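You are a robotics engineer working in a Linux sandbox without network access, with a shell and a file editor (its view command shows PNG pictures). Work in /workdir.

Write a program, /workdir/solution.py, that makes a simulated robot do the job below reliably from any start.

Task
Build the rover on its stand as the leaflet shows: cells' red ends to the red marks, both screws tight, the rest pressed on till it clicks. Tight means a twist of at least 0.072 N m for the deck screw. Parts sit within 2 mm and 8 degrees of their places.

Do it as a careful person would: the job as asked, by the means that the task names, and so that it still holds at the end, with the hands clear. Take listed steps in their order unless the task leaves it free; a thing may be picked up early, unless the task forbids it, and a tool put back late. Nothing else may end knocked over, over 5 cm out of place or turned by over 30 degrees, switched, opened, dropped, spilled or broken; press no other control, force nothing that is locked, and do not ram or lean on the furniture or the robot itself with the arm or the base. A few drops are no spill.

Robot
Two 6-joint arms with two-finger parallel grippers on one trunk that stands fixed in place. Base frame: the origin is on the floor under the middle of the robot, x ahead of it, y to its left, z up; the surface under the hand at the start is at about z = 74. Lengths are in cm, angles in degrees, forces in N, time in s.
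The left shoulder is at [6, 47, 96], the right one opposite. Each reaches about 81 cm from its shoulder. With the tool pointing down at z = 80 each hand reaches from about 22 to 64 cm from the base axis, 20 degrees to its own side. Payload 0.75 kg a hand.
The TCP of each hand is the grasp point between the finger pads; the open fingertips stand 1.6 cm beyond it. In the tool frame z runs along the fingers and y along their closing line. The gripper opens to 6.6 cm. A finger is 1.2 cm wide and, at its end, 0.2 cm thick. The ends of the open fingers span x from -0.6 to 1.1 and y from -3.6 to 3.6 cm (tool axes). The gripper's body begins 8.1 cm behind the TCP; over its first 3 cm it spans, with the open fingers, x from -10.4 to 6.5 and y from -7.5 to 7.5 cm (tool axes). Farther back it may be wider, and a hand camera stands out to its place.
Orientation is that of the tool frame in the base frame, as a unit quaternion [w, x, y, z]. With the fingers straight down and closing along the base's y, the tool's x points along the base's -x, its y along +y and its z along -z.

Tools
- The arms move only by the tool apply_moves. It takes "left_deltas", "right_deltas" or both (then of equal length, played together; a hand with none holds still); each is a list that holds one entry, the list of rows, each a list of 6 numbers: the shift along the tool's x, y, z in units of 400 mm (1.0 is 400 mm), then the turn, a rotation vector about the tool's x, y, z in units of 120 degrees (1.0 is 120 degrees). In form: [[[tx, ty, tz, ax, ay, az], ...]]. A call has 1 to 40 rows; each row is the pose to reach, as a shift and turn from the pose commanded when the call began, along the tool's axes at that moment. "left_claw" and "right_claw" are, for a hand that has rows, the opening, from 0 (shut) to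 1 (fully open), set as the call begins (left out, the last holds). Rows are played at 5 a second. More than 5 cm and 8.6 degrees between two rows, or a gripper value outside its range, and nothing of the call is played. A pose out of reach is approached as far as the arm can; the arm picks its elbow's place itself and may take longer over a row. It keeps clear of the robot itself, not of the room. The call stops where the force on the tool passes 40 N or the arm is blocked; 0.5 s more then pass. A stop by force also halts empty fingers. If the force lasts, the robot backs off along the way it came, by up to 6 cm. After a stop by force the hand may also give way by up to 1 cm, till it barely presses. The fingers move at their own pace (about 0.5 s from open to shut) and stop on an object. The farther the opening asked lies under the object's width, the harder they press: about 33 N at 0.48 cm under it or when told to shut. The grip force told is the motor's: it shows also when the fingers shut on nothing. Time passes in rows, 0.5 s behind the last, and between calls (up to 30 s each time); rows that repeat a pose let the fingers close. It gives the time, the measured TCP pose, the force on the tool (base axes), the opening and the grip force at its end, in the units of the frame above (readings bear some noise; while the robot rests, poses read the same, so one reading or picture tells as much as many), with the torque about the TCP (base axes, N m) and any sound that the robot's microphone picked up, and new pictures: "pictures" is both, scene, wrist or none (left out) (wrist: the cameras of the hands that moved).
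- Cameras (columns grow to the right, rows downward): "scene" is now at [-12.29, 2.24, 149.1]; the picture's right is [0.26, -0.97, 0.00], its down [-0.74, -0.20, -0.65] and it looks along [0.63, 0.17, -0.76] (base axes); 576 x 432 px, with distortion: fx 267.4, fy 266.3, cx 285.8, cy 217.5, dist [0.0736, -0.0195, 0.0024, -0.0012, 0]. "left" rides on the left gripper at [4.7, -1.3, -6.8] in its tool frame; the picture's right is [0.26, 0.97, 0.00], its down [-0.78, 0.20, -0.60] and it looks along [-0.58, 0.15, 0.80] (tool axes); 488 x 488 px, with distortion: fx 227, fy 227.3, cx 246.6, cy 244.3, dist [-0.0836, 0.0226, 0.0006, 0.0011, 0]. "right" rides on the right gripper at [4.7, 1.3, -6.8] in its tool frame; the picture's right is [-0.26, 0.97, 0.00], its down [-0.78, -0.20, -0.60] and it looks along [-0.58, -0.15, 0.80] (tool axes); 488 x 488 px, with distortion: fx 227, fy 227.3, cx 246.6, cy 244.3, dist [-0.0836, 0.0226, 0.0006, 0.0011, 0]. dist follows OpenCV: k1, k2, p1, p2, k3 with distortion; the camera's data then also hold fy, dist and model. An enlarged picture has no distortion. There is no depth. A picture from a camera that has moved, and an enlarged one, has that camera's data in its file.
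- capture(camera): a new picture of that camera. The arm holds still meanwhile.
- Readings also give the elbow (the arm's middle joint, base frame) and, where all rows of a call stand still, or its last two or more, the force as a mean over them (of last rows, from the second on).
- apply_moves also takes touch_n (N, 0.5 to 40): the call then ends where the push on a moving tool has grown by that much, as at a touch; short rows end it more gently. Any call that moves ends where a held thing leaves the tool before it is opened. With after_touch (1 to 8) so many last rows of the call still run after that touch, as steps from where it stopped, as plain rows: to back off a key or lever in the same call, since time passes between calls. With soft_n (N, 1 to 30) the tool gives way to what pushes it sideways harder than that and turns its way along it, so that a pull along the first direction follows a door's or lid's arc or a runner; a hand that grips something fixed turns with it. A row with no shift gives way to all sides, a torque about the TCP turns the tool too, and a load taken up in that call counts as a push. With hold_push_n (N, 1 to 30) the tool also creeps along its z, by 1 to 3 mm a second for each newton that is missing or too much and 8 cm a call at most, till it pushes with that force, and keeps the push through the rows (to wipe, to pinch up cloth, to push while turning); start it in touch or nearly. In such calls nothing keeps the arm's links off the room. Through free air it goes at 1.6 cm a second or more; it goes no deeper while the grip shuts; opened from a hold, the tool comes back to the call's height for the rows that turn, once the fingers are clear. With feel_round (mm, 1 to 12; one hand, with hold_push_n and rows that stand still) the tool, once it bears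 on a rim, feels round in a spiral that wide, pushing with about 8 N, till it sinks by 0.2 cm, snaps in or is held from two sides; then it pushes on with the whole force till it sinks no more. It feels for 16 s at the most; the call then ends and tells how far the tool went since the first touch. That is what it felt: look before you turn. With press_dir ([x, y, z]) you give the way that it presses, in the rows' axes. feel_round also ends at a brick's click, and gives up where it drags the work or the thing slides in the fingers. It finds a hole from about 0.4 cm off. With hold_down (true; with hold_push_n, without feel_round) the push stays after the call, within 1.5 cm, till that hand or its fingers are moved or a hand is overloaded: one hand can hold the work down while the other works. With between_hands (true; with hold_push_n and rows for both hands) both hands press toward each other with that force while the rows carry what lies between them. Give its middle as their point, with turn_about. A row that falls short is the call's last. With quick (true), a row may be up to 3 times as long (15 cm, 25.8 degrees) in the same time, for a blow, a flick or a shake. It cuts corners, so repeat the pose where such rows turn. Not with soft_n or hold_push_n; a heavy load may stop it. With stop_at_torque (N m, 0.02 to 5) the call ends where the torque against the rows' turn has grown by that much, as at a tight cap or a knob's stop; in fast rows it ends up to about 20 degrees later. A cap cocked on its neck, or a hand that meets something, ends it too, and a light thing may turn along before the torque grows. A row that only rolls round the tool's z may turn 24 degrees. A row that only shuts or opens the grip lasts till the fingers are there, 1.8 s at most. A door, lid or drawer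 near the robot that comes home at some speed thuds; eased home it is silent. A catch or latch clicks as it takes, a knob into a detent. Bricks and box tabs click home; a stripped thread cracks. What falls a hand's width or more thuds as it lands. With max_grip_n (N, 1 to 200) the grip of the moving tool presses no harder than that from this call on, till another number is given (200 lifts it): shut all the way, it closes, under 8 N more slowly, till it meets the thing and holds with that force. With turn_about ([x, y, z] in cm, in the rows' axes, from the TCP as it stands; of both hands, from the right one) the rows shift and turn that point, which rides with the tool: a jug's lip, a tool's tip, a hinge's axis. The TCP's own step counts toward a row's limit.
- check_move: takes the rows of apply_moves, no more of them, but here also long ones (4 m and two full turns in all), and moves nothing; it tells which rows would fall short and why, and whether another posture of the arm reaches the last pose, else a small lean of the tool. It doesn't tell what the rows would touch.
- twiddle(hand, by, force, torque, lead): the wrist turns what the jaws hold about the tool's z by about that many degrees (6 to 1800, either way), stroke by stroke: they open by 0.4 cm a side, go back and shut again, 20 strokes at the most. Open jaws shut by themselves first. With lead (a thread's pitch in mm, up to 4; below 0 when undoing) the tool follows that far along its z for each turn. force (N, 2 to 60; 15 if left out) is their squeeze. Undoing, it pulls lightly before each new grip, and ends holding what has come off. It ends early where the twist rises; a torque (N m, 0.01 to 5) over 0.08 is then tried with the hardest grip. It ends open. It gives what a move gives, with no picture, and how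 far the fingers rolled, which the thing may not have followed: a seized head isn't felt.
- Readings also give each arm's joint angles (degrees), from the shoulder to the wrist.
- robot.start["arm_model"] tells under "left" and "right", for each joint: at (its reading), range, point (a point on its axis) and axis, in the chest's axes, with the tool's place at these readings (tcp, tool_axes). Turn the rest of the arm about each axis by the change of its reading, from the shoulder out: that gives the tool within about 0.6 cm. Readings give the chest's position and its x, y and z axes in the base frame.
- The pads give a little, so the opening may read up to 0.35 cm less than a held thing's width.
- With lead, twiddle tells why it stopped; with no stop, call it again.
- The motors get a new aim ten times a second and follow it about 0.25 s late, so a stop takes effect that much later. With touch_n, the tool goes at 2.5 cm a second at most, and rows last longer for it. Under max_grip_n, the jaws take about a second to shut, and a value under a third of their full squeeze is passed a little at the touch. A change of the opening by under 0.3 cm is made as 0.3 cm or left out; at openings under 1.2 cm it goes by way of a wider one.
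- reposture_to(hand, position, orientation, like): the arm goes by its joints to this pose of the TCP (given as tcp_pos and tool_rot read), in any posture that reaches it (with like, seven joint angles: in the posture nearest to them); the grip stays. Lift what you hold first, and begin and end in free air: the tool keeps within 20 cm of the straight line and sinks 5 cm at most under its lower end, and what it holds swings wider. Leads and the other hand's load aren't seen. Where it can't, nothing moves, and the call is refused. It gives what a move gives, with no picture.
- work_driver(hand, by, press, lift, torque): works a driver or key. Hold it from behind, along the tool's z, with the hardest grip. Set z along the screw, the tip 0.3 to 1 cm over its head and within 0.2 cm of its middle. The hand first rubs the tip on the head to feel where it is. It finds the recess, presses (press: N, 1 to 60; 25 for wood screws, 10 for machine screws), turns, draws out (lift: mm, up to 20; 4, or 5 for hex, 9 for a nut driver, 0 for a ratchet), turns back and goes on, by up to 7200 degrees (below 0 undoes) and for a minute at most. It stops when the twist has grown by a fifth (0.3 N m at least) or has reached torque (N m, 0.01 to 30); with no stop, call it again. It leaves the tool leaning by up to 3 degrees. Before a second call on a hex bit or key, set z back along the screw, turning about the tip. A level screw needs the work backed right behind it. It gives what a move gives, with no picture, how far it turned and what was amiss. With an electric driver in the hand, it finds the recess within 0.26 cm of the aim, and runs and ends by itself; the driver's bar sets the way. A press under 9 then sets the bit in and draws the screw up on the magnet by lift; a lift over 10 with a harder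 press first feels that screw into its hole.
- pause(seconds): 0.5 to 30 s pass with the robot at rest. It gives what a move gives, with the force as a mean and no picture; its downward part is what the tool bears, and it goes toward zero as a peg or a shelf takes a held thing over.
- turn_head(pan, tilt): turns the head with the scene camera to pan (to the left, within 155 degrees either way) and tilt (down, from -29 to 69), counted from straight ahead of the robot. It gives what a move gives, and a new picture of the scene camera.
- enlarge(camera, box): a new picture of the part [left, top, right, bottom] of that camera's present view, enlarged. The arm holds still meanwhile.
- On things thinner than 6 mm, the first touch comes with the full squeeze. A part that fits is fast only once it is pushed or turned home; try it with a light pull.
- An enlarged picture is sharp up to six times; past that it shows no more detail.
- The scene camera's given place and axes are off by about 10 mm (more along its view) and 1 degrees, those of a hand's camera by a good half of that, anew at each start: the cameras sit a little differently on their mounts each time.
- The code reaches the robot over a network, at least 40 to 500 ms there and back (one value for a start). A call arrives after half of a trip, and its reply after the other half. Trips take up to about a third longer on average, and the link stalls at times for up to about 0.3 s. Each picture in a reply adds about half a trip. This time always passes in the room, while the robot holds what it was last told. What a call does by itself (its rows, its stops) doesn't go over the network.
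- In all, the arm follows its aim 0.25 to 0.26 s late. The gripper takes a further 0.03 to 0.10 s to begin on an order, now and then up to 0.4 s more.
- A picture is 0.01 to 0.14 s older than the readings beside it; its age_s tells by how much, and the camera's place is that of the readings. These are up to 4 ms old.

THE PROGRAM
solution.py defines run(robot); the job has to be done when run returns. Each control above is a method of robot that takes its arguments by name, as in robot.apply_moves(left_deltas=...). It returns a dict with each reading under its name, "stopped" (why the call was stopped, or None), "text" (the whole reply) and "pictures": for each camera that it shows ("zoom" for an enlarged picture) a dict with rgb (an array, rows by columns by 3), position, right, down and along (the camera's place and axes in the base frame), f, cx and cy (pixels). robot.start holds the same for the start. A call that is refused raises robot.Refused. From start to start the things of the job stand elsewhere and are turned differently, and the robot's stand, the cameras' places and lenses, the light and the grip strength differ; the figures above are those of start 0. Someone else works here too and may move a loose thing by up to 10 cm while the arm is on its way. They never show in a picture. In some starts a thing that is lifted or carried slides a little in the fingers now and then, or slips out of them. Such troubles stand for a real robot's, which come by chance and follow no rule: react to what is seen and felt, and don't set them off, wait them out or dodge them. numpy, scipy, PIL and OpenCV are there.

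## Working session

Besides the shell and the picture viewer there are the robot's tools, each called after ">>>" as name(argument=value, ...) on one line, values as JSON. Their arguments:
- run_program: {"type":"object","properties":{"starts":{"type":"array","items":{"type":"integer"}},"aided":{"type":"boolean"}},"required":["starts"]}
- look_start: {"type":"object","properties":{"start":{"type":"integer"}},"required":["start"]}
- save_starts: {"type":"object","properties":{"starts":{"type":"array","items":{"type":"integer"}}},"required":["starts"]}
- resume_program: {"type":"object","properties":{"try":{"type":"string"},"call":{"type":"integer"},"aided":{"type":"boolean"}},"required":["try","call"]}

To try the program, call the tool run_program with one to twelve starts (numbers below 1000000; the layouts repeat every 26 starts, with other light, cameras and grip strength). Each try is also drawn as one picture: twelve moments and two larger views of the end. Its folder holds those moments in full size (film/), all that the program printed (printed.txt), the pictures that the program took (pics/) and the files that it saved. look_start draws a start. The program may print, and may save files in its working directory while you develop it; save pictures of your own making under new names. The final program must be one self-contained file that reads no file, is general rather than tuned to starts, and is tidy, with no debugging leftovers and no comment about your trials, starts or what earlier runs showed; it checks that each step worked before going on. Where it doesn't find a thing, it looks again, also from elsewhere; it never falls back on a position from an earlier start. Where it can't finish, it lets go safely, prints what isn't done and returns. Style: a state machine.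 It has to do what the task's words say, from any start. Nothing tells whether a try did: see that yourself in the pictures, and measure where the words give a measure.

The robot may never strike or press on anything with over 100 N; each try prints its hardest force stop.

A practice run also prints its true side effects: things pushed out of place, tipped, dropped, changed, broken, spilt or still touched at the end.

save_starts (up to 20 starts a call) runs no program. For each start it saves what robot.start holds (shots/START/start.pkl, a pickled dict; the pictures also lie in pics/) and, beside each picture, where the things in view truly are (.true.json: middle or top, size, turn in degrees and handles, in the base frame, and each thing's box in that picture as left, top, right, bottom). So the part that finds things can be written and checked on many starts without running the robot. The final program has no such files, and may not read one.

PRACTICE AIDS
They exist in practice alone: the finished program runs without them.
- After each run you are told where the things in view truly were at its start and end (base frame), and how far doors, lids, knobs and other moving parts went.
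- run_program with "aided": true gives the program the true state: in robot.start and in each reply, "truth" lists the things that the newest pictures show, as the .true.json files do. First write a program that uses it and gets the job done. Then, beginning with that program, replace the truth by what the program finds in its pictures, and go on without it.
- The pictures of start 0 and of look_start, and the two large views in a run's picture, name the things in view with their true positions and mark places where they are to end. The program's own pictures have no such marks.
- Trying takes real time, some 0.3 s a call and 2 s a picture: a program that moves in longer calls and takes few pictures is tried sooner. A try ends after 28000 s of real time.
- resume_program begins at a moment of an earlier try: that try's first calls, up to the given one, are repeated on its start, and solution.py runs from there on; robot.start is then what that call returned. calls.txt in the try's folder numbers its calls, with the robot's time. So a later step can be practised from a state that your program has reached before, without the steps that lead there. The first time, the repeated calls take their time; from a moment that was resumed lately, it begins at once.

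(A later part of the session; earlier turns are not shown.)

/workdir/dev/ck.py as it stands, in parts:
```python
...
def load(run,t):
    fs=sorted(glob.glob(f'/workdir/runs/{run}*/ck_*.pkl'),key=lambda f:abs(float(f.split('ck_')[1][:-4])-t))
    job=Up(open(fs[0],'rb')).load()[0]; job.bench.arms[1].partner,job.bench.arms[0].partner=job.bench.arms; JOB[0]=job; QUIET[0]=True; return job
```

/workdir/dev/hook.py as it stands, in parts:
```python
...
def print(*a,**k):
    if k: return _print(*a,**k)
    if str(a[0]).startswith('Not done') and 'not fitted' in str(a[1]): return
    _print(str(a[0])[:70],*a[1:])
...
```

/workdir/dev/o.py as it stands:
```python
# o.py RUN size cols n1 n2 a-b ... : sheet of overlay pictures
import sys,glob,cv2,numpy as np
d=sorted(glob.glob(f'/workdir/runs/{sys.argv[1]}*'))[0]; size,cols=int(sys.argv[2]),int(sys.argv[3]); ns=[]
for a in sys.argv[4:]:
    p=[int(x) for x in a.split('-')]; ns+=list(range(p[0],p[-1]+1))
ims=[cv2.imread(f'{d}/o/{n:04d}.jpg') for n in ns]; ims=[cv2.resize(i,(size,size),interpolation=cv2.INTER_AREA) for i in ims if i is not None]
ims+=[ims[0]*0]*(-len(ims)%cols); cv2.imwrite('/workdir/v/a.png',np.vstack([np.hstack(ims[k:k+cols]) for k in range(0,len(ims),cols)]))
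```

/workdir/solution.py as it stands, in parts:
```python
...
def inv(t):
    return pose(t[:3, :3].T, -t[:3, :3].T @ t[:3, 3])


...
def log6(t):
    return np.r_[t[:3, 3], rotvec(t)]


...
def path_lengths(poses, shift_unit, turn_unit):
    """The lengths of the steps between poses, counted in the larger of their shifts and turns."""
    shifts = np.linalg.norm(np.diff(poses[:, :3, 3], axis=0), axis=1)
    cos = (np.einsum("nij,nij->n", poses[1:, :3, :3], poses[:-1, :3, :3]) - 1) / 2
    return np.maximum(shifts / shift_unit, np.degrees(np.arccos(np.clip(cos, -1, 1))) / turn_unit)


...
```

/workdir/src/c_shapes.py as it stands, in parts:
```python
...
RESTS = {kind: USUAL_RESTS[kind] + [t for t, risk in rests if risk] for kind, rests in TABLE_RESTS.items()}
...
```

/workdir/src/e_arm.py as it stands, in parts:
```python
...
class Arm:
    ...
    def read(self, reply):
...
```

View /workdir/v/b.png

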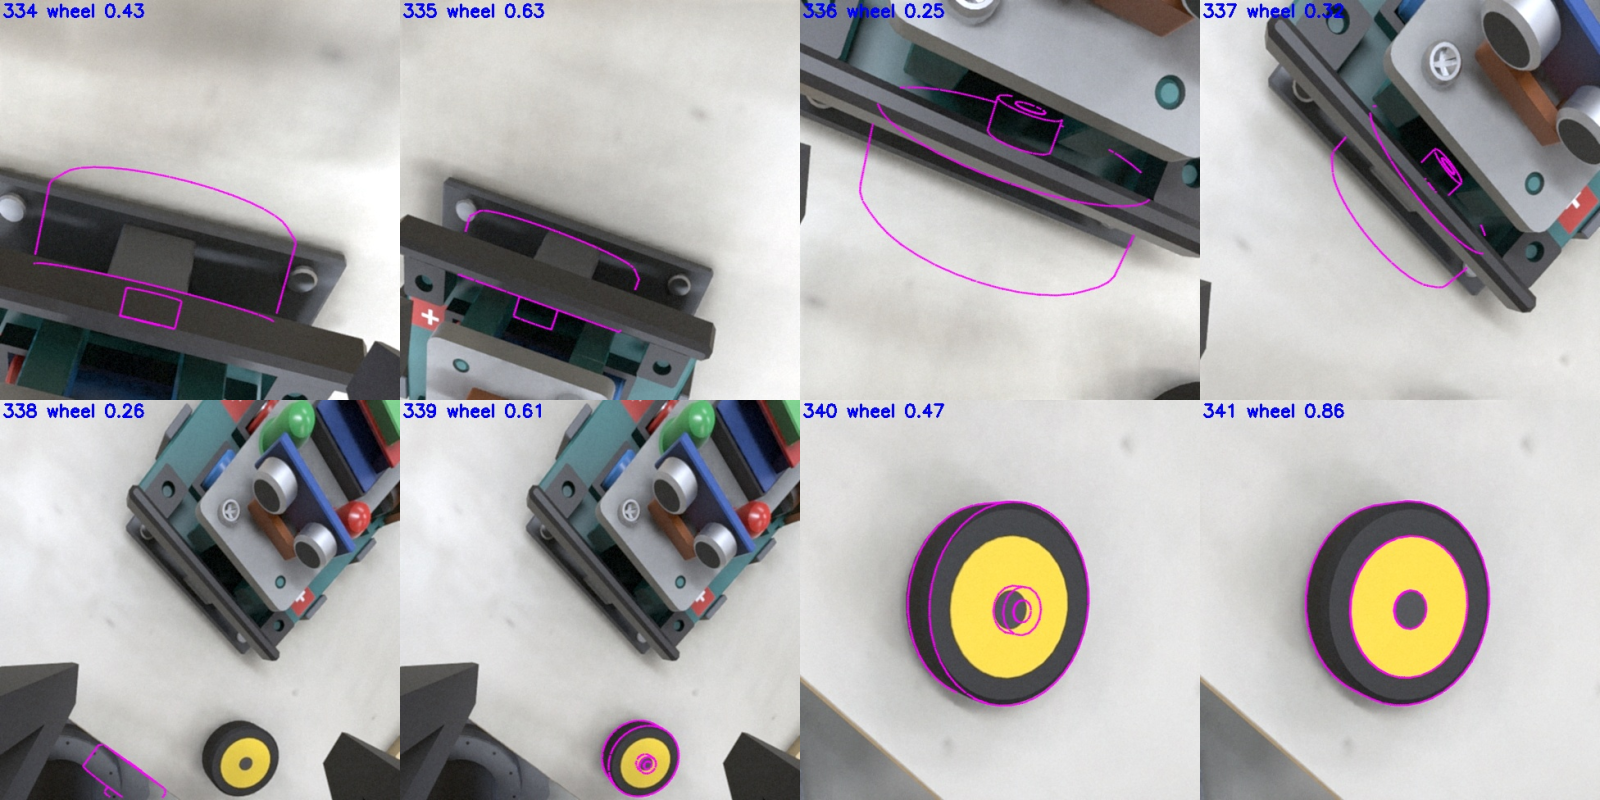

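```bash
cd /workdir && sed -n 56,100p runs/068_start82/notes.txt | cut -c1-170; grep -n "def explained" -A 22 src/d_vision.py; grep -n '"stand"' -A 8 src/c_shapes.py | head -40
```

```text
CK call 87
choose t162 w89 motor
pick t162 w99 motor left cost 7.0 direct False wheel tilt 39>39 wNone at [63.  7. 77.]
   #54 wheel 0.84 sh0.90 [-0.01  0.01  0.02  0.13 -2.23 -0.09] n1 r0.8 0.1s
   #55 wheel 0.90 sh0.91 [ 0.02 -0.06  0.12 -0.16  0.45 -0.03] n1 r0.8 0.1s
set_down t202 w113 motor
  down 0.16
   #56 wheel 0.04 sh0.95 [-0.57  2.63  0.13  6.48 -0.96  2.08] n49 r1.5 0.2s
   #57 wheel 0.09 sh0.85 [ 0.31  2.95  0.09  7.95  7.92 -5.1 ] n2 r1.5 0.1s
CK call 107
choose t216 w122 motor
   #58 wheel 0.30 sh1.00 [  1.01   3.39  -0.18   0.61   2.32 -97.22] n49 r2.5 0.4s
   #59 wheel 0.33 sh0.90 [ 0.35  3.4   0.32 -0.06  3.85  8.14] n2 r2.5 0.1s
hunt t220 w124 motor
   #60 wheel 0.38 sh1.00 [  3.08  -0.25  -1.38  -4.62 -89.67  -4.35] n50 r3.0 0.1s
   #61 wheel 0.13 sh0.38 [ -0.81   3.38   0.55  -0.44  -0.7  179.58] n50 r3.0 0.2s
   #62 wheel 0.51 sh0.36 [ 4.58 -1.49 -1.41 -6.5  90.95  5.13] n50 r3.0 0.1s
   #63 wheel 0.18 sh0.28 [ -0.31  -1.98   0.17  -1.07  -0.3  179.89] n50 r3.0 0.2s
   #64 wheel 0.79 sh1.00 [  3.01  -0.22  -1.08 -85.25 -78.22  89.45] n700 r2.6 1.0s
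   #65 wheel 0.05 sh0.75 [  0.01   3.41   0.95 -19.64 -30.73 -76.02] n700 r2.6 1.2s
   #66 wheel 0.80 sh0.61 [  3.18  -1.66  -0.97  59.79  -7.38 -36.09] n700 r2.6 0.7s
   #67 wheel 0.64 sh1.00 [-1.9   1.9   1.57  0.71  3.22  0.85] n1 r2.5 0.1s
CK call 113
choose t230 w132 motor
pick t230 w153 motor right cost 1.4 direct False deck tilt 9>9 wNone at [44. -6. 76.]
   #68 deck 0.72 sh0.68 [-0.03  0.02  0.06  0.09 -0.34  0.01] n1 r0.8 0.1s
   #69 deck 0.71 sh0.67 [ 0.03 -0.01 -0.02  0.05  0.06  0.04] n1 r0.8 0.1s
set_down t281 w171 motor
  down 0.59
   #70 deck 0.83 sh0.60 [ 0.07  0.28  0.31 10.9  13.14 -0.67] n73 r1.5 0.3s
CK call 130
choose t298 w180 motor
pick t298 w200 motor left cost 6.4 direct False green dome tilt 7>7 wNone at [57. 17. 75.]
   #71 green dome 0.94 sh1.00 [-0.02 -0.06 -0.22 -2.   -1.26  0.46] n1 r0.8 0.0s
   #72 green dome 0.94 sh1.00 [-0.04  0.02 -0.   -0.5  -0.6  -0.38] n1 r0.8 0.1s
  touch 0.01
   #73 green dome 0.93 sh1.00 [ 0.01 -0.03 -0.02 -1.74  0.32 -0.03] n1 r0.5 0.0s
  off [ 0.06 -0.02  0.11]
set_down t346 w215 motor
  down 0.09
   #74 green dome 0.91 sh1.00 [-0.11  0.22 -0.09 -0.28 -1.91  1.57] n25 r1.5 0.1s
   #75 green dome 0.39 sh1.00 [ 0.25  0.37  0.15 -1.47  1.3  -3.4 ] n1 r1.5 0.1s
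CK call 149
choose t361 w221 motor
pick t361 w229 motor left cost 0.9 direct True motor tilt 20>20 w1.87 at [45.  3. 75.]
347:def explained(view, shape, t, others):
348-    """Whether other things account for the colours that a shape at a pose would show."""
349-    view.cover(others)
350-    sketch = Sketch(view, shape, t)
351-    return sketch.weights @ (view.covering(sketch.spots)[1] == sketch.colours) > 0.6
352-
353-
354-def shaft_sign(view, t):
355-    """How clearly a view shows the white shaft of a motor where a pose has it: about 0 if not at all, over 2 if well."""
356-    eye = apply(inv(t), view.eye[:3, 3])
357-    xs = np.linspace(max(1.2, 1.1 + 1.125 * (0.935 - eye[0]) / abs(eye[2])), 2.2, 9)
358-    at = view.pixels(apply(t, np.array(list(itertools.product(xs, 1.975 + np.linspace(-1, 1, 41), [0])))))
359-    if xs[0] > 1.9 or not view.within(at).all():
360-        return 0.8
361-    at = np.float32(at).reshape(9, 41, 2)
362-    profile = np.median(cv2.remap(view.smooth, at, None, cv2.INTER_LINEAR).mean(2), 0)
363-    slope = 100 * abs(np.gradient(ndimage.gaussian_filter1d(profile, 1)))
364-    pale = view.shows(at[:, 18:23].reshape(-1, 2), COLOURS.index("table")).mean()
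365-    return pale * (np.sqrt(slope[11:19].max() * slope[22:30].max()) - np.sqrt(slope[:9].mean() * slope[32:].mean()))
366-
367-
368-def seeds(view, colour, size, height, others, allowed, count, on_top=False):
369-    """Places at a height where a view shows a patch of a colour, about size cm across, that the others don't explain.
165:          "stand": stand_solids(), "leaflet": leaflet_solids(),
166-          "holder": box((-5.28, 5.28), (-3.5, 3.5), (0, 7.07), "wood") + spot(0.5, 7.07, "black"),
167-          "platform": box((-30, 14.5), (-75, 75), (74, 84), "black"), "turret": rod(7, (-12, -1), "black")}
168-IN_HOLDER = shift(0, 0, 0.7)
169-SOLIDS["driver in holder"] = SOLIDS["holder"] + moved(IN_HOLDER, SOLIDS["driver"])
170-SHAPES = {name: Shape(solids) for name, solids in SOLIDS.items()}
171-
172-
173-def resting(kind, down, raised=0.0):
```

```bash
cd /workdir && python3 dev/o.py 068_start82 320 5 54-68
```

```text
(no output)
```

View /workdir/v/a.png

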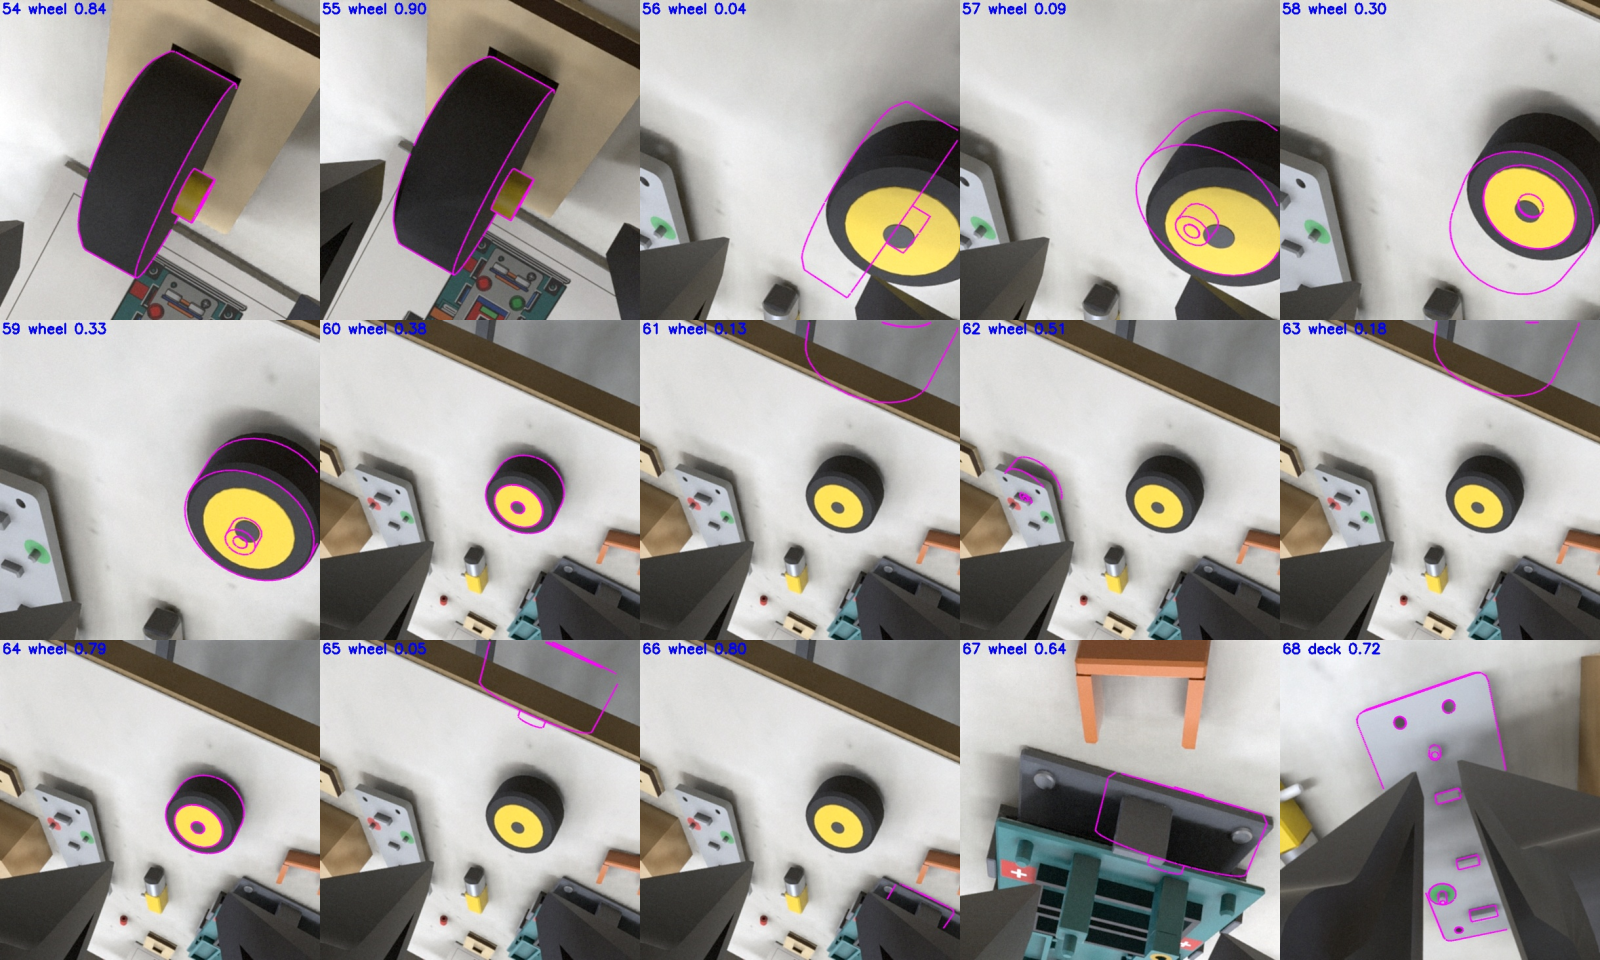

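```bash
cd /workdir && sed -n 130,346p src/d_vision.py
```

```text
        return tones(cv2.GaussianBlur(self.image, (0, 0), 0.7))

    def shows(self, pixels, colours):
        at = np.clip(np.round(pixels).astype(int), 0, self.size - 1)
        return likeness(self.hsv[at[:, 1], at[:, 0]], colours)

    def unexplained(self, things, margin, colours=range(len(COLOURS))):
        """A mask of the pixels that are not on the things' faces of some colours, nor within a margin of them."""
        known = np.uint8(np.isin(self.render(things, 2)[2], colours))
        known = cv2.resize(known, None, fx=2, fy=2)[:self.size[1], :self.size[0]]
        return 1 - cv2.dilate(known, np.ones((2 * margin + 1,) * 2))

    def layers(self, margin):
        """Maps of the colours, and of edges by their direction, with a margin round them."""
        gx, gy = (cv2.Sobel(self.smooth, -1, dx, 1 - dx) / 8 for dx in (1, 0))
        xx, xy, yy = (gx * gx).sum(2), (gx * gy).sum(2), (gy * gy).sum(2)
        total = xx + yy + 0.0008
        along = cv2.GaussianBlur(np.dstack([(xx - yy) / total, 2 * xy / total]), (0, 0), 1.0)
        maps = [likeness(self.hsv, k) for k in range(len(COLOURS))]
        maps += [along @ np.float32([np.cos(a), np.sin(a)]) for a in np.arange(DIRECTIONS) * 2 * np.pi / DIRECTIONS]
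        return np.pad(np.float32(maps), ((0, 0), (margin, margin), (margin, margin)))


class Sketch:
    """What a view should show of a shape at a pose: points on its edges and on its faces."""

    def __init__(self, view, shape, t, edges=150, faces=200):
        local = inv(view.eye) @ t
        a, b = shape.points[shape.ends[:, 0]], shape.points[shape.ends[:, 1]]
        facing = np.einsum("ekj,ej->ek", shape.normals, inv(local)[:3, 3] - a) > 0
        drawn = (facing[:, 0] != facing[:, 1]) | (shape.sharp & facing[:, 0])
        a, b = a[drawn], b[drawn]
        pa, pb = apply(local, a), apply(local, b)
        ua, ub = view.flat(pa), view.flat(pb)
        length = np.linalg.norm(ub - ua, axis=1) * (np.minimum(pa[:, 2], pb[:, 2]) > 1) + 1e-6
        length = np.minimum(length, view.size.max())
        total = np.cumsum(length)
        marks = np.arange(1, max(total[-1], 2), max(2.0, total[-1] / (2.5 * edges)))
        k = np.minimum(np.searchsorted(total, marks), len(total) - 1)
        points = b[k] + (a[k] - b[k]) * ((total[k] - marks) / length[k])[:, None]
        seen = apply(local, points)
        at, normal = view.flat(seen), unit((ub - ua)[k])[:, ::-1] * [1, -1]
        corners = np.clip(view.flat(apply(local, shape.points)), 0, view.size - 1)
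        low, high = corners.min(0), corners.max(0)
        spots = low + (high - low) * (np.arange(faces)[:, None] * [0.754878, 0.569840] % 1)
        n = len(at)
        near, _, colour, face = cast([(shape, local)],
                                     view.rays(np.vstack([at, at - 1.2 * normal, at + 1.2 * normal, spots])))
        depth, sides, across = near[:3 * n].reshape(3, n), colour[n:3 * n].reshape(2, n), face[n:3 * n].reshape(2, n, 3)
        real = (depth[0] * (seen[:, 2] - 0.03) < 1) & (sides.max(0) >= 0) & (
            (sides[0] != sides[1]) | ((across[0] * across[1]).sum(1) < 0.85)
            | (abs(depth[1] - depth[2]) * seen[:, 2] ** 2 > 0.25 + 4 * seen[:, 2] / view.focal))
        front, behind = view.covering(at)
        keep = real & view.within(at, 3) & (front * (seen[:, 2] - 0.25) < 1)
        keep &= (sides.min(0) >= 0) | (behind != BLACK) | (sides.max(0) != BLACK)
        flip = sides[0] < 0
        normal[flip], sides[:, flip] = -normal[flip], sides[::-1, flip]
        self.share = keep.sum() / max(real.sum(), 1)
        self.points, self.at, self.normal = points[keep], at[keep], normal[keep]
        self.inner, self.outer, self.behind = sides[0, keep], sides[1, keep], behind[keep]
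        keep = (colour[3 * n:] >= 0) & (view.covering(spots)[0] < near[3 * n:])
        self.spots, self.colours = spots[keep], colour[3 * n:][keep]
        weights = np.bincount(self.colours)[self.colours] ** -0.5
        self.weights = weights / max(weights.sum(), 1e-9)

    def slide(self, windows):
        """The best score, and its shift, as the sketch slides over the windows of a view's layers."""
        if len(self.at) < 8 or len(self.spots) < 4:
            return -9.0, np.zeros(2)
        radius = windows.shape[-1] // 2
        rim = (self.outer < 0) & (self.behind != self.inner) & (self.inner != SHINY)
        way = np.round(np.arctan2(self.normal[:, 1], self.normal[:, 0]) / np.pi * DIRECTIONS).astype(int) % DIRECTIONS
        at = np.round(np.vstack([self.at, self.spots, (self.at + 2.5 * self.normal)[rim]])).astype(int)
        layer = np.r_[len(COLOURS) + way, self.colours, self.inner[rim]]
        weight = np.r_[np.full(len(way), 1 / len(way)), self.weights, np.full(rim.sum(), -0.6 / max(rim.sum(), 1))]
        at = np.clip(at, 0, np.array(windows.shape[2:0:-1]) - 1)
        score = np.tensordot(np.float32(weight), windows[layer, at[:, 1], at[:, 0]], 1)
        best = np.unravel_index(score.argmax(), score.shape)
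        return float(score[best]), np.array(best[::-1], float) - radius

    def match(self, view, at, radius):
        """For each edge point, how far along its normal the picture's edge lies, and how clear it is."""
        steps = np.arange(-radius - 3, radius + 3.01, 0.5)
        line = at[:, None] + self.normal[:, None] * steps[:, None]
        side = 1.2 * self.normal[:, None, ::-1] * [1, -1]
        profile = sum(cv2.remap(view.smooth, np.float32(line + k * side), None, cv2.INTER_CUBIC,
                                borderMode=cv2.BORDER_REPLICATE) for k in (-1, 0, 1)) / 3
        slope = np.linalg.norm(profile[:, 2:] - profile[:, :-2], axis=2)[:, 4:-4]
        hsv = tones(profile ** 2 - 0.05)
        inner, outer = (likeness(hsv, np.maximum(c, 0)[:, None]) for c in (self.inner, self.outer))
        lead = inner - outer * (self.outer >= 0)[:, None]
        agree = np.where((self.inner == self.outer)[:, None], np.minimum(inner[:, 2:-10], inner[:, 10:-2]),
                         ramp(lead[:, 2:-10] - lead[:, 10:-2]))
        peak = (slope[:, 1:-1] >= slope[:, :-2]) & (slope[:, 1:-1] >= slope[:, 2:])
        score = peak * np.minimum(slope[:, 1:-1], 0.08) ** 0.7 * (0.4 + agree) * np.exp(-(steps[6:-6] / radius) ** 2)
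        k, rows = score.argmax(1), np.arange(len(at))
        before, top, after = (slope[rows, k + d] for d in range(3))
        offset = steps[6:-6][k] + 0.25 * np.clip((before - after) / np.minimum(before - 2 * top + after, -1e-6), -1, 1)
        return offset, ramp((top - 0.008) / 0.03) * (score.max(1) > 0)


class Fit:
    """A pose found in a view, with a score from 0 to 1 and the information about a step at the shape's centre."""

    def __init__(self, t, score, on_edges, surprise, information, share):
        self.pose, self.score, self.on_edges, self.surprise = t, score - surprise, on_edges, surprise
        self.information, self.share = information, share


def pixel_rates(view, points, centre):
    """How the pixels of points move with a step about a centre: (n, 2, 6)."""
    seen = apply(inv(view.eye), points)
    out = np.zeros((len(seen), 2, 3))
    out[:, 0, 0] = out[:, 1, 1] = 1
    out[:, :, 2] = -seen[:, :2] / seen[:, 2:]
    out = (out * (view.focal / seen[:, 2, None, None])) @ view.eye[:3, :3].T
    return np.concatenate([out, np.radians(np.cross((points - centre)[:, None], out))], axis=2)


def refine(view, shape, t, expected, prior, radii, edges):
    """Draws a pose onto the picture's edges; the prior is the information about the expected pose."""
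    for radius in radii:
        sketch = Sketch(view, shape, t, edges)
        if len(sketch.at) < 10 or not len(sketch.spots):
            return None
        for _ in range(4):
            centre, points = apply(t, shape.centre), apply(t, sketch.points)
            offset, clear = sketch.match(view, view.pixels(points), radius)
            slopes = np.einsum("nk,nkj->nj", sketch.normal, pixel_rates(view, points, centre))
            pull, step = prior @ step_to(t, expected, shape.centre), np.zeros(6)
            for width in (radius, radius / 1.5, radius / 2, radius / 2):
                weight = clear / (1 + ((offset - slopes @ step) / width) ** 2) ** 2 * 3 / radius
                information = slopes.T @ (slopes * weight[:, None])
                step = np.linalg.solve(information + prior, slopes.T @ (weight * offset) + pull)
            t = nudged(t, centre, step)
            if np.std(slopes @ step) < 0.06:
                break
    counts = np.where(sketch.inner == sketch.outer, 0.4, 1.0)
    on_edges = np.average(np.sqrt(clear) * np.exp(-((offset - slopes @ step) / 1.2) ** 2), weights=counts)
    in_colour = sketch.weights @ view.shows(sketch.spots, sketch.colours)
    rim = (sketch.outer < 0) & (sketch.behind < 0) & (sketch.inner != SHINY)
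    beyond = (sketch.at + (2 + 0.2 * view.scale(centre)) * sketch.normal)[rim]
    spill = view.shows(beyond, sketch.inner[rim]).sum() / (rim.sum() + 10)
    away = step_to(t, expected, shape.centre)
    return Fit(t, np.sqrt(on_edges * in_colour) - 0.5 * spill, on_edges, 0.006 * away @ prior @ away, information / 10, sketch.share)


def locate(view, shape, guesses, reach, spread, others=(), tries=3, sampled=False):
    """The best fit of a shape within a reach (cm) of some guessed poses, or None.

    The spread is the uncertainty of a guess: six deviations, or their covariance.
    Sampled guesses are only points to start from: the first is the one that is expected."""
    spread = np.diag(np.square(spread)) if np.ndim(spread) == 1 else spread
    prior, centre = np.linalg.inv(spread), apply(guesses[0], shape.centre)
    scale = view.scale(centre)
    corners = np.vstack([view.pixels(apply(t, shape.points[::3])) for t in guesses])
    low, high = corners.min(0) - (reach + 0.3) * scale - 6, corners.max(0) + (reach + 0.3) * scale + 6
    finest = min(1.0, max(45.0, 90 / shape.radius) / scale)
    shrink = min(finest, max(7.0, 22 / shape.radius, 7 / reach) / scale)
    sizes = np.geomspace(shrink, finest, int(np.log2(finest / shrink) + 1.8))
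    if view.patch(low, high, shrink) is None:
        return None
    if glitters := GLITTER in shape.colours:
        finest = min(finest, 60 / scale)
        fine = view.patch(low, high, finest).painted(scale * finest)
        levels = [fine.patch((0, 0), fine.size, size) for size in (min(shrink / finest, 1), 1)]
    else:
        levels = [view.patch(low, high, size) for size in sizes]
    coarse = levels[0]
    coarse.cover(others)
    radius = int(np.ceil(reach * scale * shrink))
    windows = sliding_window_view(coarse.layers(radius), (2 * radius + 1,) * 2, axis=(1, 2))
    edges = int(np.clip(12 * len(shape.planes), 100, 500))
    slides = [Sketch(coarse, shape, t, edges // 2).slide(windows) for t in guesses]
    fits = []
    for k in np.argsort([-score for score, _ in slides])[:tries]:
        if slides[k][0] < max(0.25, 0.8 * max(score for score, _ in slides)):
            break
        centre = apply(guesses[k], shape.centre)
        slopes = pixel_rates(coarse, centre[None], centre)[0]
        t = nudged(guesses[k], centre, spread @ slopes.T @ np.linalg.solve(slopes @ spread @ slopes.T, slides[k][1]))
        expected = guesses[0] if sampled else guesses[k]
        fits.append((refine(coarse, shape, t, expected, prior, (3, 1.5), edges), expected))
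    for guess in guesses[:tries // 2] if sampled else ():
        fits.append((refine(coarse, shape, guess, guesses[0], prior, (2, 1.5), edges), guesses[0]))
    for level in levels[1:]:
        level.cover(others)
        best = max((fit.score for fit, _ in fits if fit), default=0)
        fits = [(refine(level, shape, fit.pose, expected, prior, (3, 1.5), 2 * edges), expected)
                for fit, expected in fits if fit and fit.score > best - 0.1 - 0.2 * glitters]
    if glitters and scale > 25:
        plain = view.patch(low, high, finest)
        plain.cover(others)
        starts = [(fit.pose, expected, False) for fit, expected in fits if fit]
        if reach < 1 and (sampled or len(guesses) == 1):
            starts.append((guesses[0], guesses[0], True))
        fits = [(screw_fit(plain, levels[1], nudged(t, t[:3, 3], step), expected, prior, foreseen), expected)
                for t, expected, foreseen in starts for step in SCREW_STEPS]
    return max((fit for fit, _ in fits if fit), key=lambda fit: fit.score, default=None)


def screw_fit(plain, painted, t, expected, prior, foreseen):
    """Draws a screw's pose onto the edges of a close view; it should also match the patch that glitters there.

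    Before a busy background no such patch stands out; clear edges then do, if they are where they were foreseen."""
    scale = plain.scale(t[:3, 3])
    fit = refine(plain, SHAPES["plain screw"], t, expected, prior, (0.1 * scale, 3, 2), 200)
    if fit:
        sketch = Sketch(plain, SHAPES["screw"], fit.pose)
        beyond = (sketch.at + 0.3 * scale * sketch.normal)[sketch.outer < 0]
        spill = painted.shows(beyond, GLITTER).sum() / (len(beyond) + 10)
        fit.score = np.sqrt(fit.on_edges * sketch.weights @ painted.shows(sketch.spots, GLITTER)) - spill - fit.surprise
        if foreseen and fit.on_edges - fit.surprise > 0.64:
            fit.score = max(fit.score, 0.5 + (fit.on_edges - fit.surprise) / 6)
    return fit
```

```bash
cd /workdir && grep -n "def stand_solids" -A 16 src/c_shapes.py; grep -n '"wheel"' src/c_shapes.py; sed -n 173,212p src/c_shapes.py; grep -n "COLOURS\b" src/*.py | head -5; cat dev/ck.py; sed -n 368,420p src/d_vision.py
```

```text
124:def stand_solids():
125-    """The stand's foot and the posts that fence the chassis in."""
126-    def post(xs, ys):
127-        return box(xs, ys, (-2.5, 0), "steel")
128-
129-    return (box((-4.93, 4.93), (-8.07, 8.77), (-2.8, -2.5), "steel") + post((-1, 1), (-7.68, -7.28)) + post((-1, 1), (7.9, 8.3))
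130-            + mirrored(post((5.45, 5.85), (-4.5, -2.9)) + post((5.45, 5.85), (-0.3, 1.3)), 0))
131-
132-
133-def leaflet_solids():
134-    """The board with the leaflet's grid and its darkest pictures, from the middle of its front edge."""
135-    def printed(outline, colour):
136-        return prism(outline, (0, 0.02), colour)
137-
138-    out = box((-21, 21), (0, 29.7), (-0.5, 0), "table") + box((-21, 21), (-0.3, 0), (-0.5, 0), "black")
139-    for y in (0.8, 9.5, 18.1, 26.8):
140-        out += box((-20, 20), (y - 0.04, y + 0.04), (0, 0.02), "table")
164:          "wheel": wheel_solids(), "bit": bit_solids(), "handle": handle_solids(), "driver": bit_solids() + handle_solids(),
188:         "wheel": ("black", [-EZ], [EX, (-1, 0, -0.25)])}
191:PROPPED = {"wheel": [resting("wheel", -EZ, 0.4)], "deck": [resting("deck", -EZ, 1.2)]}
195:ROUND = {"cell": EX, "wheel": EX, "screw": EZ, "antenna": EZ, "red dome": EZ, "green dome": EZ}  # about these axes
196:KIT = {"deck": 1, "wheel": 2, "motor": 2, "cell": 2, "controller": 1, "sonar": 1, "shield": 1, "clip": 2, "red dome": 1,
def resting(kind, down, raised=0.0):
    """The pose of a part that lies on the face nearest to a direction, with its centre over the origin."""
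    shape = SHAPES[kind]
    faces = ConvexHull(shape.points).equations
    face = faces[(faces[:, :3] @ unit(down)).argmax()]
    t = pose(Rotation.align_vectors([-EZ], [face[:3]])[0].as_matrix())
    return shift(*-apply(t, shape.centre)[:2], raised - face[3]) @ t


# For each kind of part: the colour to look for, and how it can lie. First come the ways in which the kit is laid out.
LOOKS = {"motor": ("yellow", [-EZ, EZ], [-EX, EY]), "clip": ("orange", [EY], [-EZ, EZ, EX]), "cell": ("sky", [-EZ], []),
         "bumper": ("black", [-EZ], [(0, 0.2, 1), -EY, EY]), "deck": ("grey", [-EZ], []),
         "screw": ("glitter", [(0, 1, -0.2)], [EZ, -EZ]), "controller": ("navy", [-EZ], [EZ, EX, -EX]),
         "shield": ("green", [-EZ], [EZ, EX]), "sonar": ("navy", [(0, -1, -0.08)], [-EZ, (0, 1, 0.15)]),
         "red dome": ("red", [EY], [-EZ]), "green dome": ("green", [EY], [-EZ]), "antenna": ("black", [EY], [-EZ]),
         "wheel": ("black", [-EZ], [EX, (-1, 0, -0.25)])}
TABLE_RESTS = {kind: [(resting(kind, down), 0.0 if k < len(usual) else 0.5) for k, down in enumerate(usual + rare)]
               for kind, (_, usual, rare) in LOOKS.items()}
PROPPED = {"wheel": [resting("wheel", -EZ, 0.4)], "deck": [resting("deck", -EZ, 1.2)]}
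USUAL_RESTS = {kind: [t for t, risk in rests if not risk] + PROPPED.get(kind, []) for kind, rests in TABLE_RESTS.items()}
RESTS = {kind: USUAL_RESTS[kind] + [t for t, risk in rests if risk] for kind, rests in TABLE_RESTS.items()}
RESTS["holder"], RESTS["driver"], PROPPED["driver"] = [np.eye(4)], [IN_HOLDER], [IN_HOLDER]
ROUND = {"cell": EX, "wheel": EX, "screw": EZ, "antenna": EZ, "red dome": EZ, "green dome": EZ}  # about these axes
KIT = {"deck": 1, "wheel": 2, "motor": 2, "cell": 2, "controller": 1, "sonar": 1, "shield": 1, "clip": 2, "red dome": 1,
       "green dome": 1, "bumper": 1, "antenna": 1, "screw": 2}


def untwisted(kind, t, like):
    """The pose of a part that looks the same as a given one and is nearest to another."""
    axis = ROUND.get(kind, 0 * EZ)
    return t @ spin(*axis * (rotvec(inv(t) @ like) @ axis))


def laid(kind, t):
    """The pose nearest to a given one in which a part rests on the table."""
    middle = SHAPES[kind].centre
    x, y, z = apply(t, middle)
    rest = min(RESTS[kind], key=lambda r: angle_between(r[2, :3], t[2, :3]) + abs(apply(r, middle)[2] + TABLE_TOP - z))
    m = t[:3, :3] @ rest[:3, :3].T
    return shift(x, y, TABLE_TOP) @ spin(0, 0, np.degrees(np.arctan2(m[1, 0] - m[0, 1], m[0, 0] + m[1, 1]))) @ rest
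src/b_geom.py:5:COLOURS = ("table", "black", "grey", "steel", "teal", "yellow", "orange", "red", "green", "sky", "navy", "wood", "shiny",
src/b_geom.py:73:        self.colours = np.array([COLOURS.index(s[1]) for s in solids])
src/d_vision.py:5:TINTS = np.array([  # for each of COLOURS: hue and its leeway, least and most saturation, least and most value
src/d_vision.py:10:BLACK, SHINY, GLITTER = map(COLOURS.index, ("black", "shiny", "glitter"))
src/d_vision.py:136:    def unexplained(self, things, margin, colours=range(len(COLOURS))):
# exec'd helper: load a checkpoint offline
import os,sys,glob
_cwd=os.getcwd(); os.makedirs('/tmp/w',exist_ok=True); os.chdir('/tmp/w')
exec(''.join(open(f).read() for f in sorted(glob.glob('/workdir/src/*.py')))+open('/workdir/dev/hook.py').read())
os.chdir(_cwd); print=_print
def load(run,t):
    fs=sorted(glob.glob(f'/workdir/runs/{run}*/ck_*.pkl'),key=lambda f:abs(float(f.split('ck_')[1][:-4])-t))
    job=Up(open(fs[0],'rb')).load()[0]; job.bench.arms[1].partner,job.bench.arms[0].partner=job.bench.arms; JOB[0]=job; QUIET[0]=True; return job
def seeds(view, colour, size, height, others, allowed, count, on_top=False):
    """Places at a height where a view shows a patch of a colour, about size cm across, that the others don't explain.

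    The patch lies beside the others, unless it may be on top of them."""
    scale = view.scale(view.ground(view.size[None] / 2, height)[0])
    view = view.painted(scale) if colour == "glitter" else view
    small = view.patch((0, 0), view.size, min(1.0, max(3.0, 7 / size) / scale))
    blur = size * scale * small.focal / view.focal / 2.5
    strength = likeness(small.hsv, COLOURS.index(colour))
    if colour in ("glitter", "black") and not on_top:
        around = cv2.morphologyEx(small.hsv[..., 2], cv2.MORPH_CLOSE, np.ones((int(blur * 3) | 1,) * 2))
        strength = strength * ramp((around - 0.4) / 0.4)
    alike = [COLOURS.index(name) for name in (("shiny", "steel") if colour == "glitter" else (colour,))]
    strength = strength * (small.unexplained(others, 2, alike) if on_top else small.unexplained(others, 1))
    blob = cv2.GaussianBlur(strength, (0, 0), blur) - 0.9 * cv2.GaussianBlur(strength, (0, 0), 2 * blur)
    rows, columns = np.nonzero((blob == ndimage.maximum_filter(blob, int(blur * 4) | 1)) & (blob > 0.02))
    order = np.argsort(-blob[rows, columns])
    places = small.ground(np.c_[columns, rows][order], height)
    return places[allowed(places)][:count]


def upright(kind, t):
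    """Whether a part is round about the vertical."""
    return kind in ROUND and abs(t[2, :3] @ ROUND[kind]) > 0.9


def yawed(kind, rests, place, step):
    """Resting poses at a place on the table, turned all round."""
    return [shift(place[0], place[1], TABLE_TOP) @ spin(0, 0, yaw) @ rest for rest in rests
            for yaw in range(0, 1 if upright(kind, rest) else 360, step)]


def patch_size(shape):
    return np.sqrt(np.prod(np.sort(shape.high - shape.low)[1:])) * 0.75


def search(view, kind, rests, others, allowed, count):
    """Yields fits of a part that lies on the table where the view shows its colour."""
    shape = SHAPES[kind]
    height = TABLE_TOP + apply(rests[0], shape.centre)[2]
    slope = 6 if kind == "deck" else 2
    for place in seeds(view, LOOKS[kind][0], patch_size(shape), height, others, allowed, count):
        fit = locate(view, shape, yawed(kind, rests, place, 10 if shape.radius > 4 else 15), 0.3 + 0.7 * shape.radius,
                     (3, 3, 0.3, slope, slope, 10), others)
        if fit and fit.share > 0.3:
            yield fit


def lumps(view, others, allowed):
    """Shapes for what else lies on the table: low wooden rests, and soft things."""
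    small = view.patch((0, 0), view.size, 0.5)
    free, out = small.unexplained(others, 1), []
    for colour, seen_height, height in (("wood", 0.7, 1.2), ("teal", 2.0, 5.0)):
```

```bash
cd /workdir && grep -n "upright(" src/*.py; grep -n "def wheel_solids" -A 8 src/c_shapes.py; python3 - <<'E'
import pickle,numpy as np
np.set_printoptions(suppress=True,precision=3)
for n in (60,64,341,342,343):
    d=pickle.load(open(f'/workdir/runs/068_start82/o/{n:04d}.pkl','rb')); print(n,d['pose'][:3,0],d['pose'][:3,3],len(d['guesses']))
exec(open('/workdir/dev/ck.py').read())
for r in RESTS['wheel']: print(r[:3,0],r[:3,3])
E
sed -n 342,433p src/g_plan.py
```

```text
src/d_vision.py:389:def upright(kind, t):
src/d_vision.py:397:            for yaw in range(0, 1 if upright(kind, rest) else 360, step)]
src/g_plan.py:317:                        tips = tips if upright(kind, t) or kind not in ROUND else tips[::12].copy()
103:def wheel_solids():
104-    tyre = lathe([(2.6, 0), (2.6, 1.59), (2.39, 1.8)], "black", sides=40)
105-    return moved(TO_X, tyre + rod(0.605, (-0.6, 0), "yellow") + spot(0.28, -0.6, "black")
106-                 + spot(1.795, 1.803, "yellow", sides=32) + rod(0.485, (1.806, 1.85), "grey"))
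107-
108-
109-def bit_solids():
110-    """The end of the electric driver's shaft, from the tip."""
111-    return (lathe([(0.08, 0), (0.25, 0.55), (0.3, 0.97), (0.3, 2.44)], "shiny", sides=12)
60 [0.005 0.003 1.   ] [32.136  4.848 74.588] 50
64 [0.003 0.003 1.   ] [32.146  4.847 74.581] 700
341 [0.    0.004 1.   ] [32.188  5.465 74.59 ] 49
342 [0.131 0.991 0.004] [50.75  32.795 76.917] 1
343 [0.131 0.991 0.005] [50.757 32.805 76.944] 1
[1. 0. 0.] [-0.62  0.    2.6 ]
[1. 0. 0.] [-0.62  0.    3.  ]
[ 0.  0. -1.] [-0.    0.    1.85]
[ 0.29 -0.02  0.96] [-0.18  0.01  0.75]
def slipperiness(part, tips):
    """A cost for pinches, at poses (n, 4, 4) of the fingertips, in which a part bears on the pads' rims, not on their middles."""
    local, reaches = inv(part.pose) @ tips, []
    for inset in (0, 0.3):
        pad = np.array([(x, 0, -back, 1) for back in np.linspace(inset, 2.1, 6)
                        for x in np.linspace(inset - 0.5 - 0.365 * back, 0.5 - inset + 0.195 * back, 3)])
        extents = part.shape.extents(pad @ np.swapaxes(local[:, :3], 1, 2), local[:, None, :3, 1])
        reaches.append((extents + 0.103 * pad[:, 2]).max(2))
    return 25 * np.where(reaches[1] > -9, np.clip(reaches[0] - reaches[1] - 0.03, 0, 0.3), 0.6).sum(0)


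class Shift:
    """A plan to pinch a part anyhow and put it down at a free place, where it is easier to get at."""

    def __init__(self, bench, part, holder=None):
        self.part, self.width, self.direct = part, None, False
        if holder:
            self.cost, self.arm, tips, self.opening = 0, holder, holder.tips(), holder.opening + PICK_SLACK
            part.pose = tips @ holder.held()
        else:
            self.cost, self.arm, tips, self.opening = self.pinch(bench, part, bench.things())
        places, others = free_places(bench, part, 9), bench.things([part])
        if self.cost == np.inf or not places:
            self.cost = np.inf
            return
        self.pick = self.grasp = inv(part.pose) @ tips
        to_plumb = Rotation.align_vectors([-EZ], [tips[:3, 2]])[0].as_rotvec(degrees=True)
        for share in (0, 0.33, 0.67, 1):
            tipped = spin(*share * to_plumb) @ part.pose
            points = apply(tipped, part.shape.hull)
            foot = np.r_[points.mean(0)[:2], min(points[:, 2].min(), over_table(tipped @ self.grasp, self.opening) + TABLE_TOP)]
            goals = np.array([shift(*place) @ spin(0, 0, yaw) @ shift(*-foot) @ tipped
                              for place in places for yaw in range(0, 360, 10)])
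            room = np.array([gaps(others, apply(t, part.shape.hull)).min() for t in goals])
            cost, _, best = easiest([self.arm], goals @ self.grasp, self.opening, shortfall(room - 0.5, 2.5, 4), others)
            if cost < np.inf:
                self.goal = goals[best]
                return
        self.cost = np.inf

    @staticmethod
    def pinch(bench, part, things):
        """The least awkward of many pinches on the middles of a part's pieces, as cost, arm, pose and opening."""
        random, sizes = bench.random, np.diff(part.shape.bounds, axis=1)[:, 0]
        middles = np.vstack([(part.shape.bounds.mean(1) + share * sizes * np.eye(3)[sizes.argmax(1)])[sizes.min(1) > 0.3]
                             for share in (0, 0, -0.25, 0.25)])[:1 if part.kind == "screw" else None]
        neighbours = [other for other in bench.loose if other is not part and other in things]
        deep, wide = (0.48, 0.22) if part.kind == "screw" else (0.45, 0.45) if part.kind in ROUND else (0.3, 0.3)
        low, high = np.array([(-180, 115, -35, -0.3, 0.1, 1.3), (360, 180, 35, 0.3, 0.55, FULL_OPENING)])

        def poses(choices):
            """Each choice holds three angles, two depths of the bite, the opening, a half turn and a piece."""
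            tips = np.tile(np.eye(4), (len(choices), 1, 1))
            tips[:, :3, :3] = Rotation.from_euler("ZYZ", choices[:, :3] + choices[:, 6:7] * EZ, degrees=True).as_matrix()
            tips[:, :3, 3] = apply(part.pose, choices[:, 7:]) + (tips[:, :3, [0, 2]] @ choices[:, 3:5, None])[..., 0]
            return tips

        def best_of(arm, choices):
            tips = poses(choices)
            across = abs(tips[:, :3, 1] @ part.pose[:3, :3])
            if part.kind in ROUND:
                across = np.c_[across @ ROUND[part.kind], np.linalg.norm(across * (1 - ROUND[part.kind]), axis=1)]
            bite = np.minimum(choices[:, 4] / deep, (0.55 - abs(choices[:, 3])) / wide)
            jaws = tips[:, :3, 3] + np.linspace(-0.5, 0.5, 7)[:, None, None] * choices[:, 5:6] * tips[:, :3, 1]
            sights = part.centre + np.arange(2, 9.0)[:, None, None] * unit((tips @ arm.mount)[:, :3, 3] - part.centre)
            penalties = (8 * (1 - across.max(1)) + 8 * tips[:, 2, 1] ** 2 + 0.5 * (choices[:, 5] - 2)
                         + (30 if part.kind in ROUND else 7) * ramp(1 - bite) ** 2
                         + 16 * (0.5 - gaps(neighbours, jaws, most=0.5).min(0))
                         + 8 * np.minimum(0.7 - gaps(neighbours, sights, most=0.7).min(0), 0.7)
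                         + 0.3 * np.linalg.norm(choices[:, 7:] - part.shape.centre, axis=1))
            cost, _, best = easiest([arm], tips, choices[:, 5], penalties, things,
                                    more=lambda some: slipperiness(part, some) * (part.kind != "screw"))
            return cost, choices[best or 0]

        def drawn_by_lot(count):
            return np.c_[random.uniform(low, high, (count, 6)), random.choice((0, 180), count), random.choice(middles, count)]

        found = []
        for arm in bench.arms:
            choices = drawn_by_lot(30000)
            margins = joint_margin(arm.solve(poses(choices)))
            angles = random.choice(choices[margins >= min(-4, np.quantile(margins, 0.98)), :3], len(choices))
            cost, choice = best_of(arm, np.c_[angles, choices[:, 3:]])
            for scale in (1, 0.6, 0.3, 0.15) * int(cost < np.inf):
                choices = np.tile(choice, (1500, 1))
                choices[1:, :6] += scale * random.normal(0, (12, 6, 10, 0.15, 0.1, 0.5), (1499, 6))
                choices[:, :6] = np.clip(choices[:, :6], low, high)
                cost, choice = best_of(arm, choices)
            found.append((cost, arm, poses(choice[None])[0], choice[5]))
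        return min(found, key=lambda option: option[0])
```

```bash
cd /workdir && grep -n "def path_lengths" -A 6 src/*.py; ls runs/068_start96; grep -n "least -=" -B1 runs/068_start96/*.py solution.py; python3 - <<'E'
import pickle,numpy as np
exec(open('/workdir/dev/ck.py').read())
for n in (142,143,146,147):
    d=pickle.load(open(f'/workdir/runs/068_start96/o/{n:04d}.pkl','rb')); print(n,path_lengths(np.array([d['guesses'][0],d['pose']]),0.22,0.8), log6(inv(d['guesses'][0])@d['pose']))
E
python3 dev/o.py 068_start96 500 3 143 147 154
```

```text
src/a_core.py:174:def path_lengths(poses, shift_unit, turn_unit):
src/a_core.py-175-    """The lengths of the steps between poses, counted in the larger of their shifts and turns."""
src/a_core.py-176-    shifts = np.linalg.norm(np.diff(poses[:, :3, 3], axis=0), axis=1)
src/a_core.py-177-    cos = (np.einsum("nij,nij->n", poses[1:, :3, :3], poses[:-1, :3, :3]) - 1) / 2
src/a_core.py-178-    return np.maximum(shifts / shift_unit, np.degrees(np.arccos(np.clip(cos, -1, 1))) / turn_unit)
calls.txt
ck_1099.0.pkl
ck_1154.6.pkl
ck_1235.1.pkl
ck_1269.2.pkl
ck_1374.8.pkl
ck_1469.1.pkl
ck_150.0.pkl
ck_1506.2.pkl
ck_1569.7.pkl
ck_1630.7.pkl
ck_1684.8.pkl
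ck_1775.0.pkl
ck_1816.0.pkl
ck_1890.5.pkl
ck_1935.0.pkl
ck_197.0.pkl
ck_1999.3.pkl
ck_2125.3.pkl
ck_2224.5.pkl
ck_291.6.pkl
ck_371.0.pkl
ck_434.6.pkl
ck_550.1.pkl
ck_641.6.pkl
ck_697.1.pkl
ck_750.4.pkl
ck_890.5.pkl
ck_973.8.pkl
film
film.png
notes.txt
o
pics
printed.txt
solution.py
torque.txt
runs/068_start96/solution.py-1681-        if fit and shape is self.built and path_lengths(np.array([expected, fit.pose]), 0.22, 0.8)[0] < 1:
runs/068_start96/solution.py:1682:            least -= 0.14 if fit.share > 0.3 else 0.08
--
solution.py-1681-        if fit and shape is self.built and path_lengths(np.array([expected, fit.pose]), 0.22, 0.8)[0] < 1:
solution.py:1682:            least -= 0.14 if fit.share > 0.3 else 0.08
142 [1.24] [-0.01  0.02  0.07  0.08  0.09 -0.19]
143 [1.22] [-0.01  0.01  0.07  0.07  0.04 -0.13]
146 [1.23] [-0.01 -0.    0.07  0.07  0.14 -0.1 ]
147 [1.23] [-0.01 -0.    0.07  0.08  0.15 -0.07]
```

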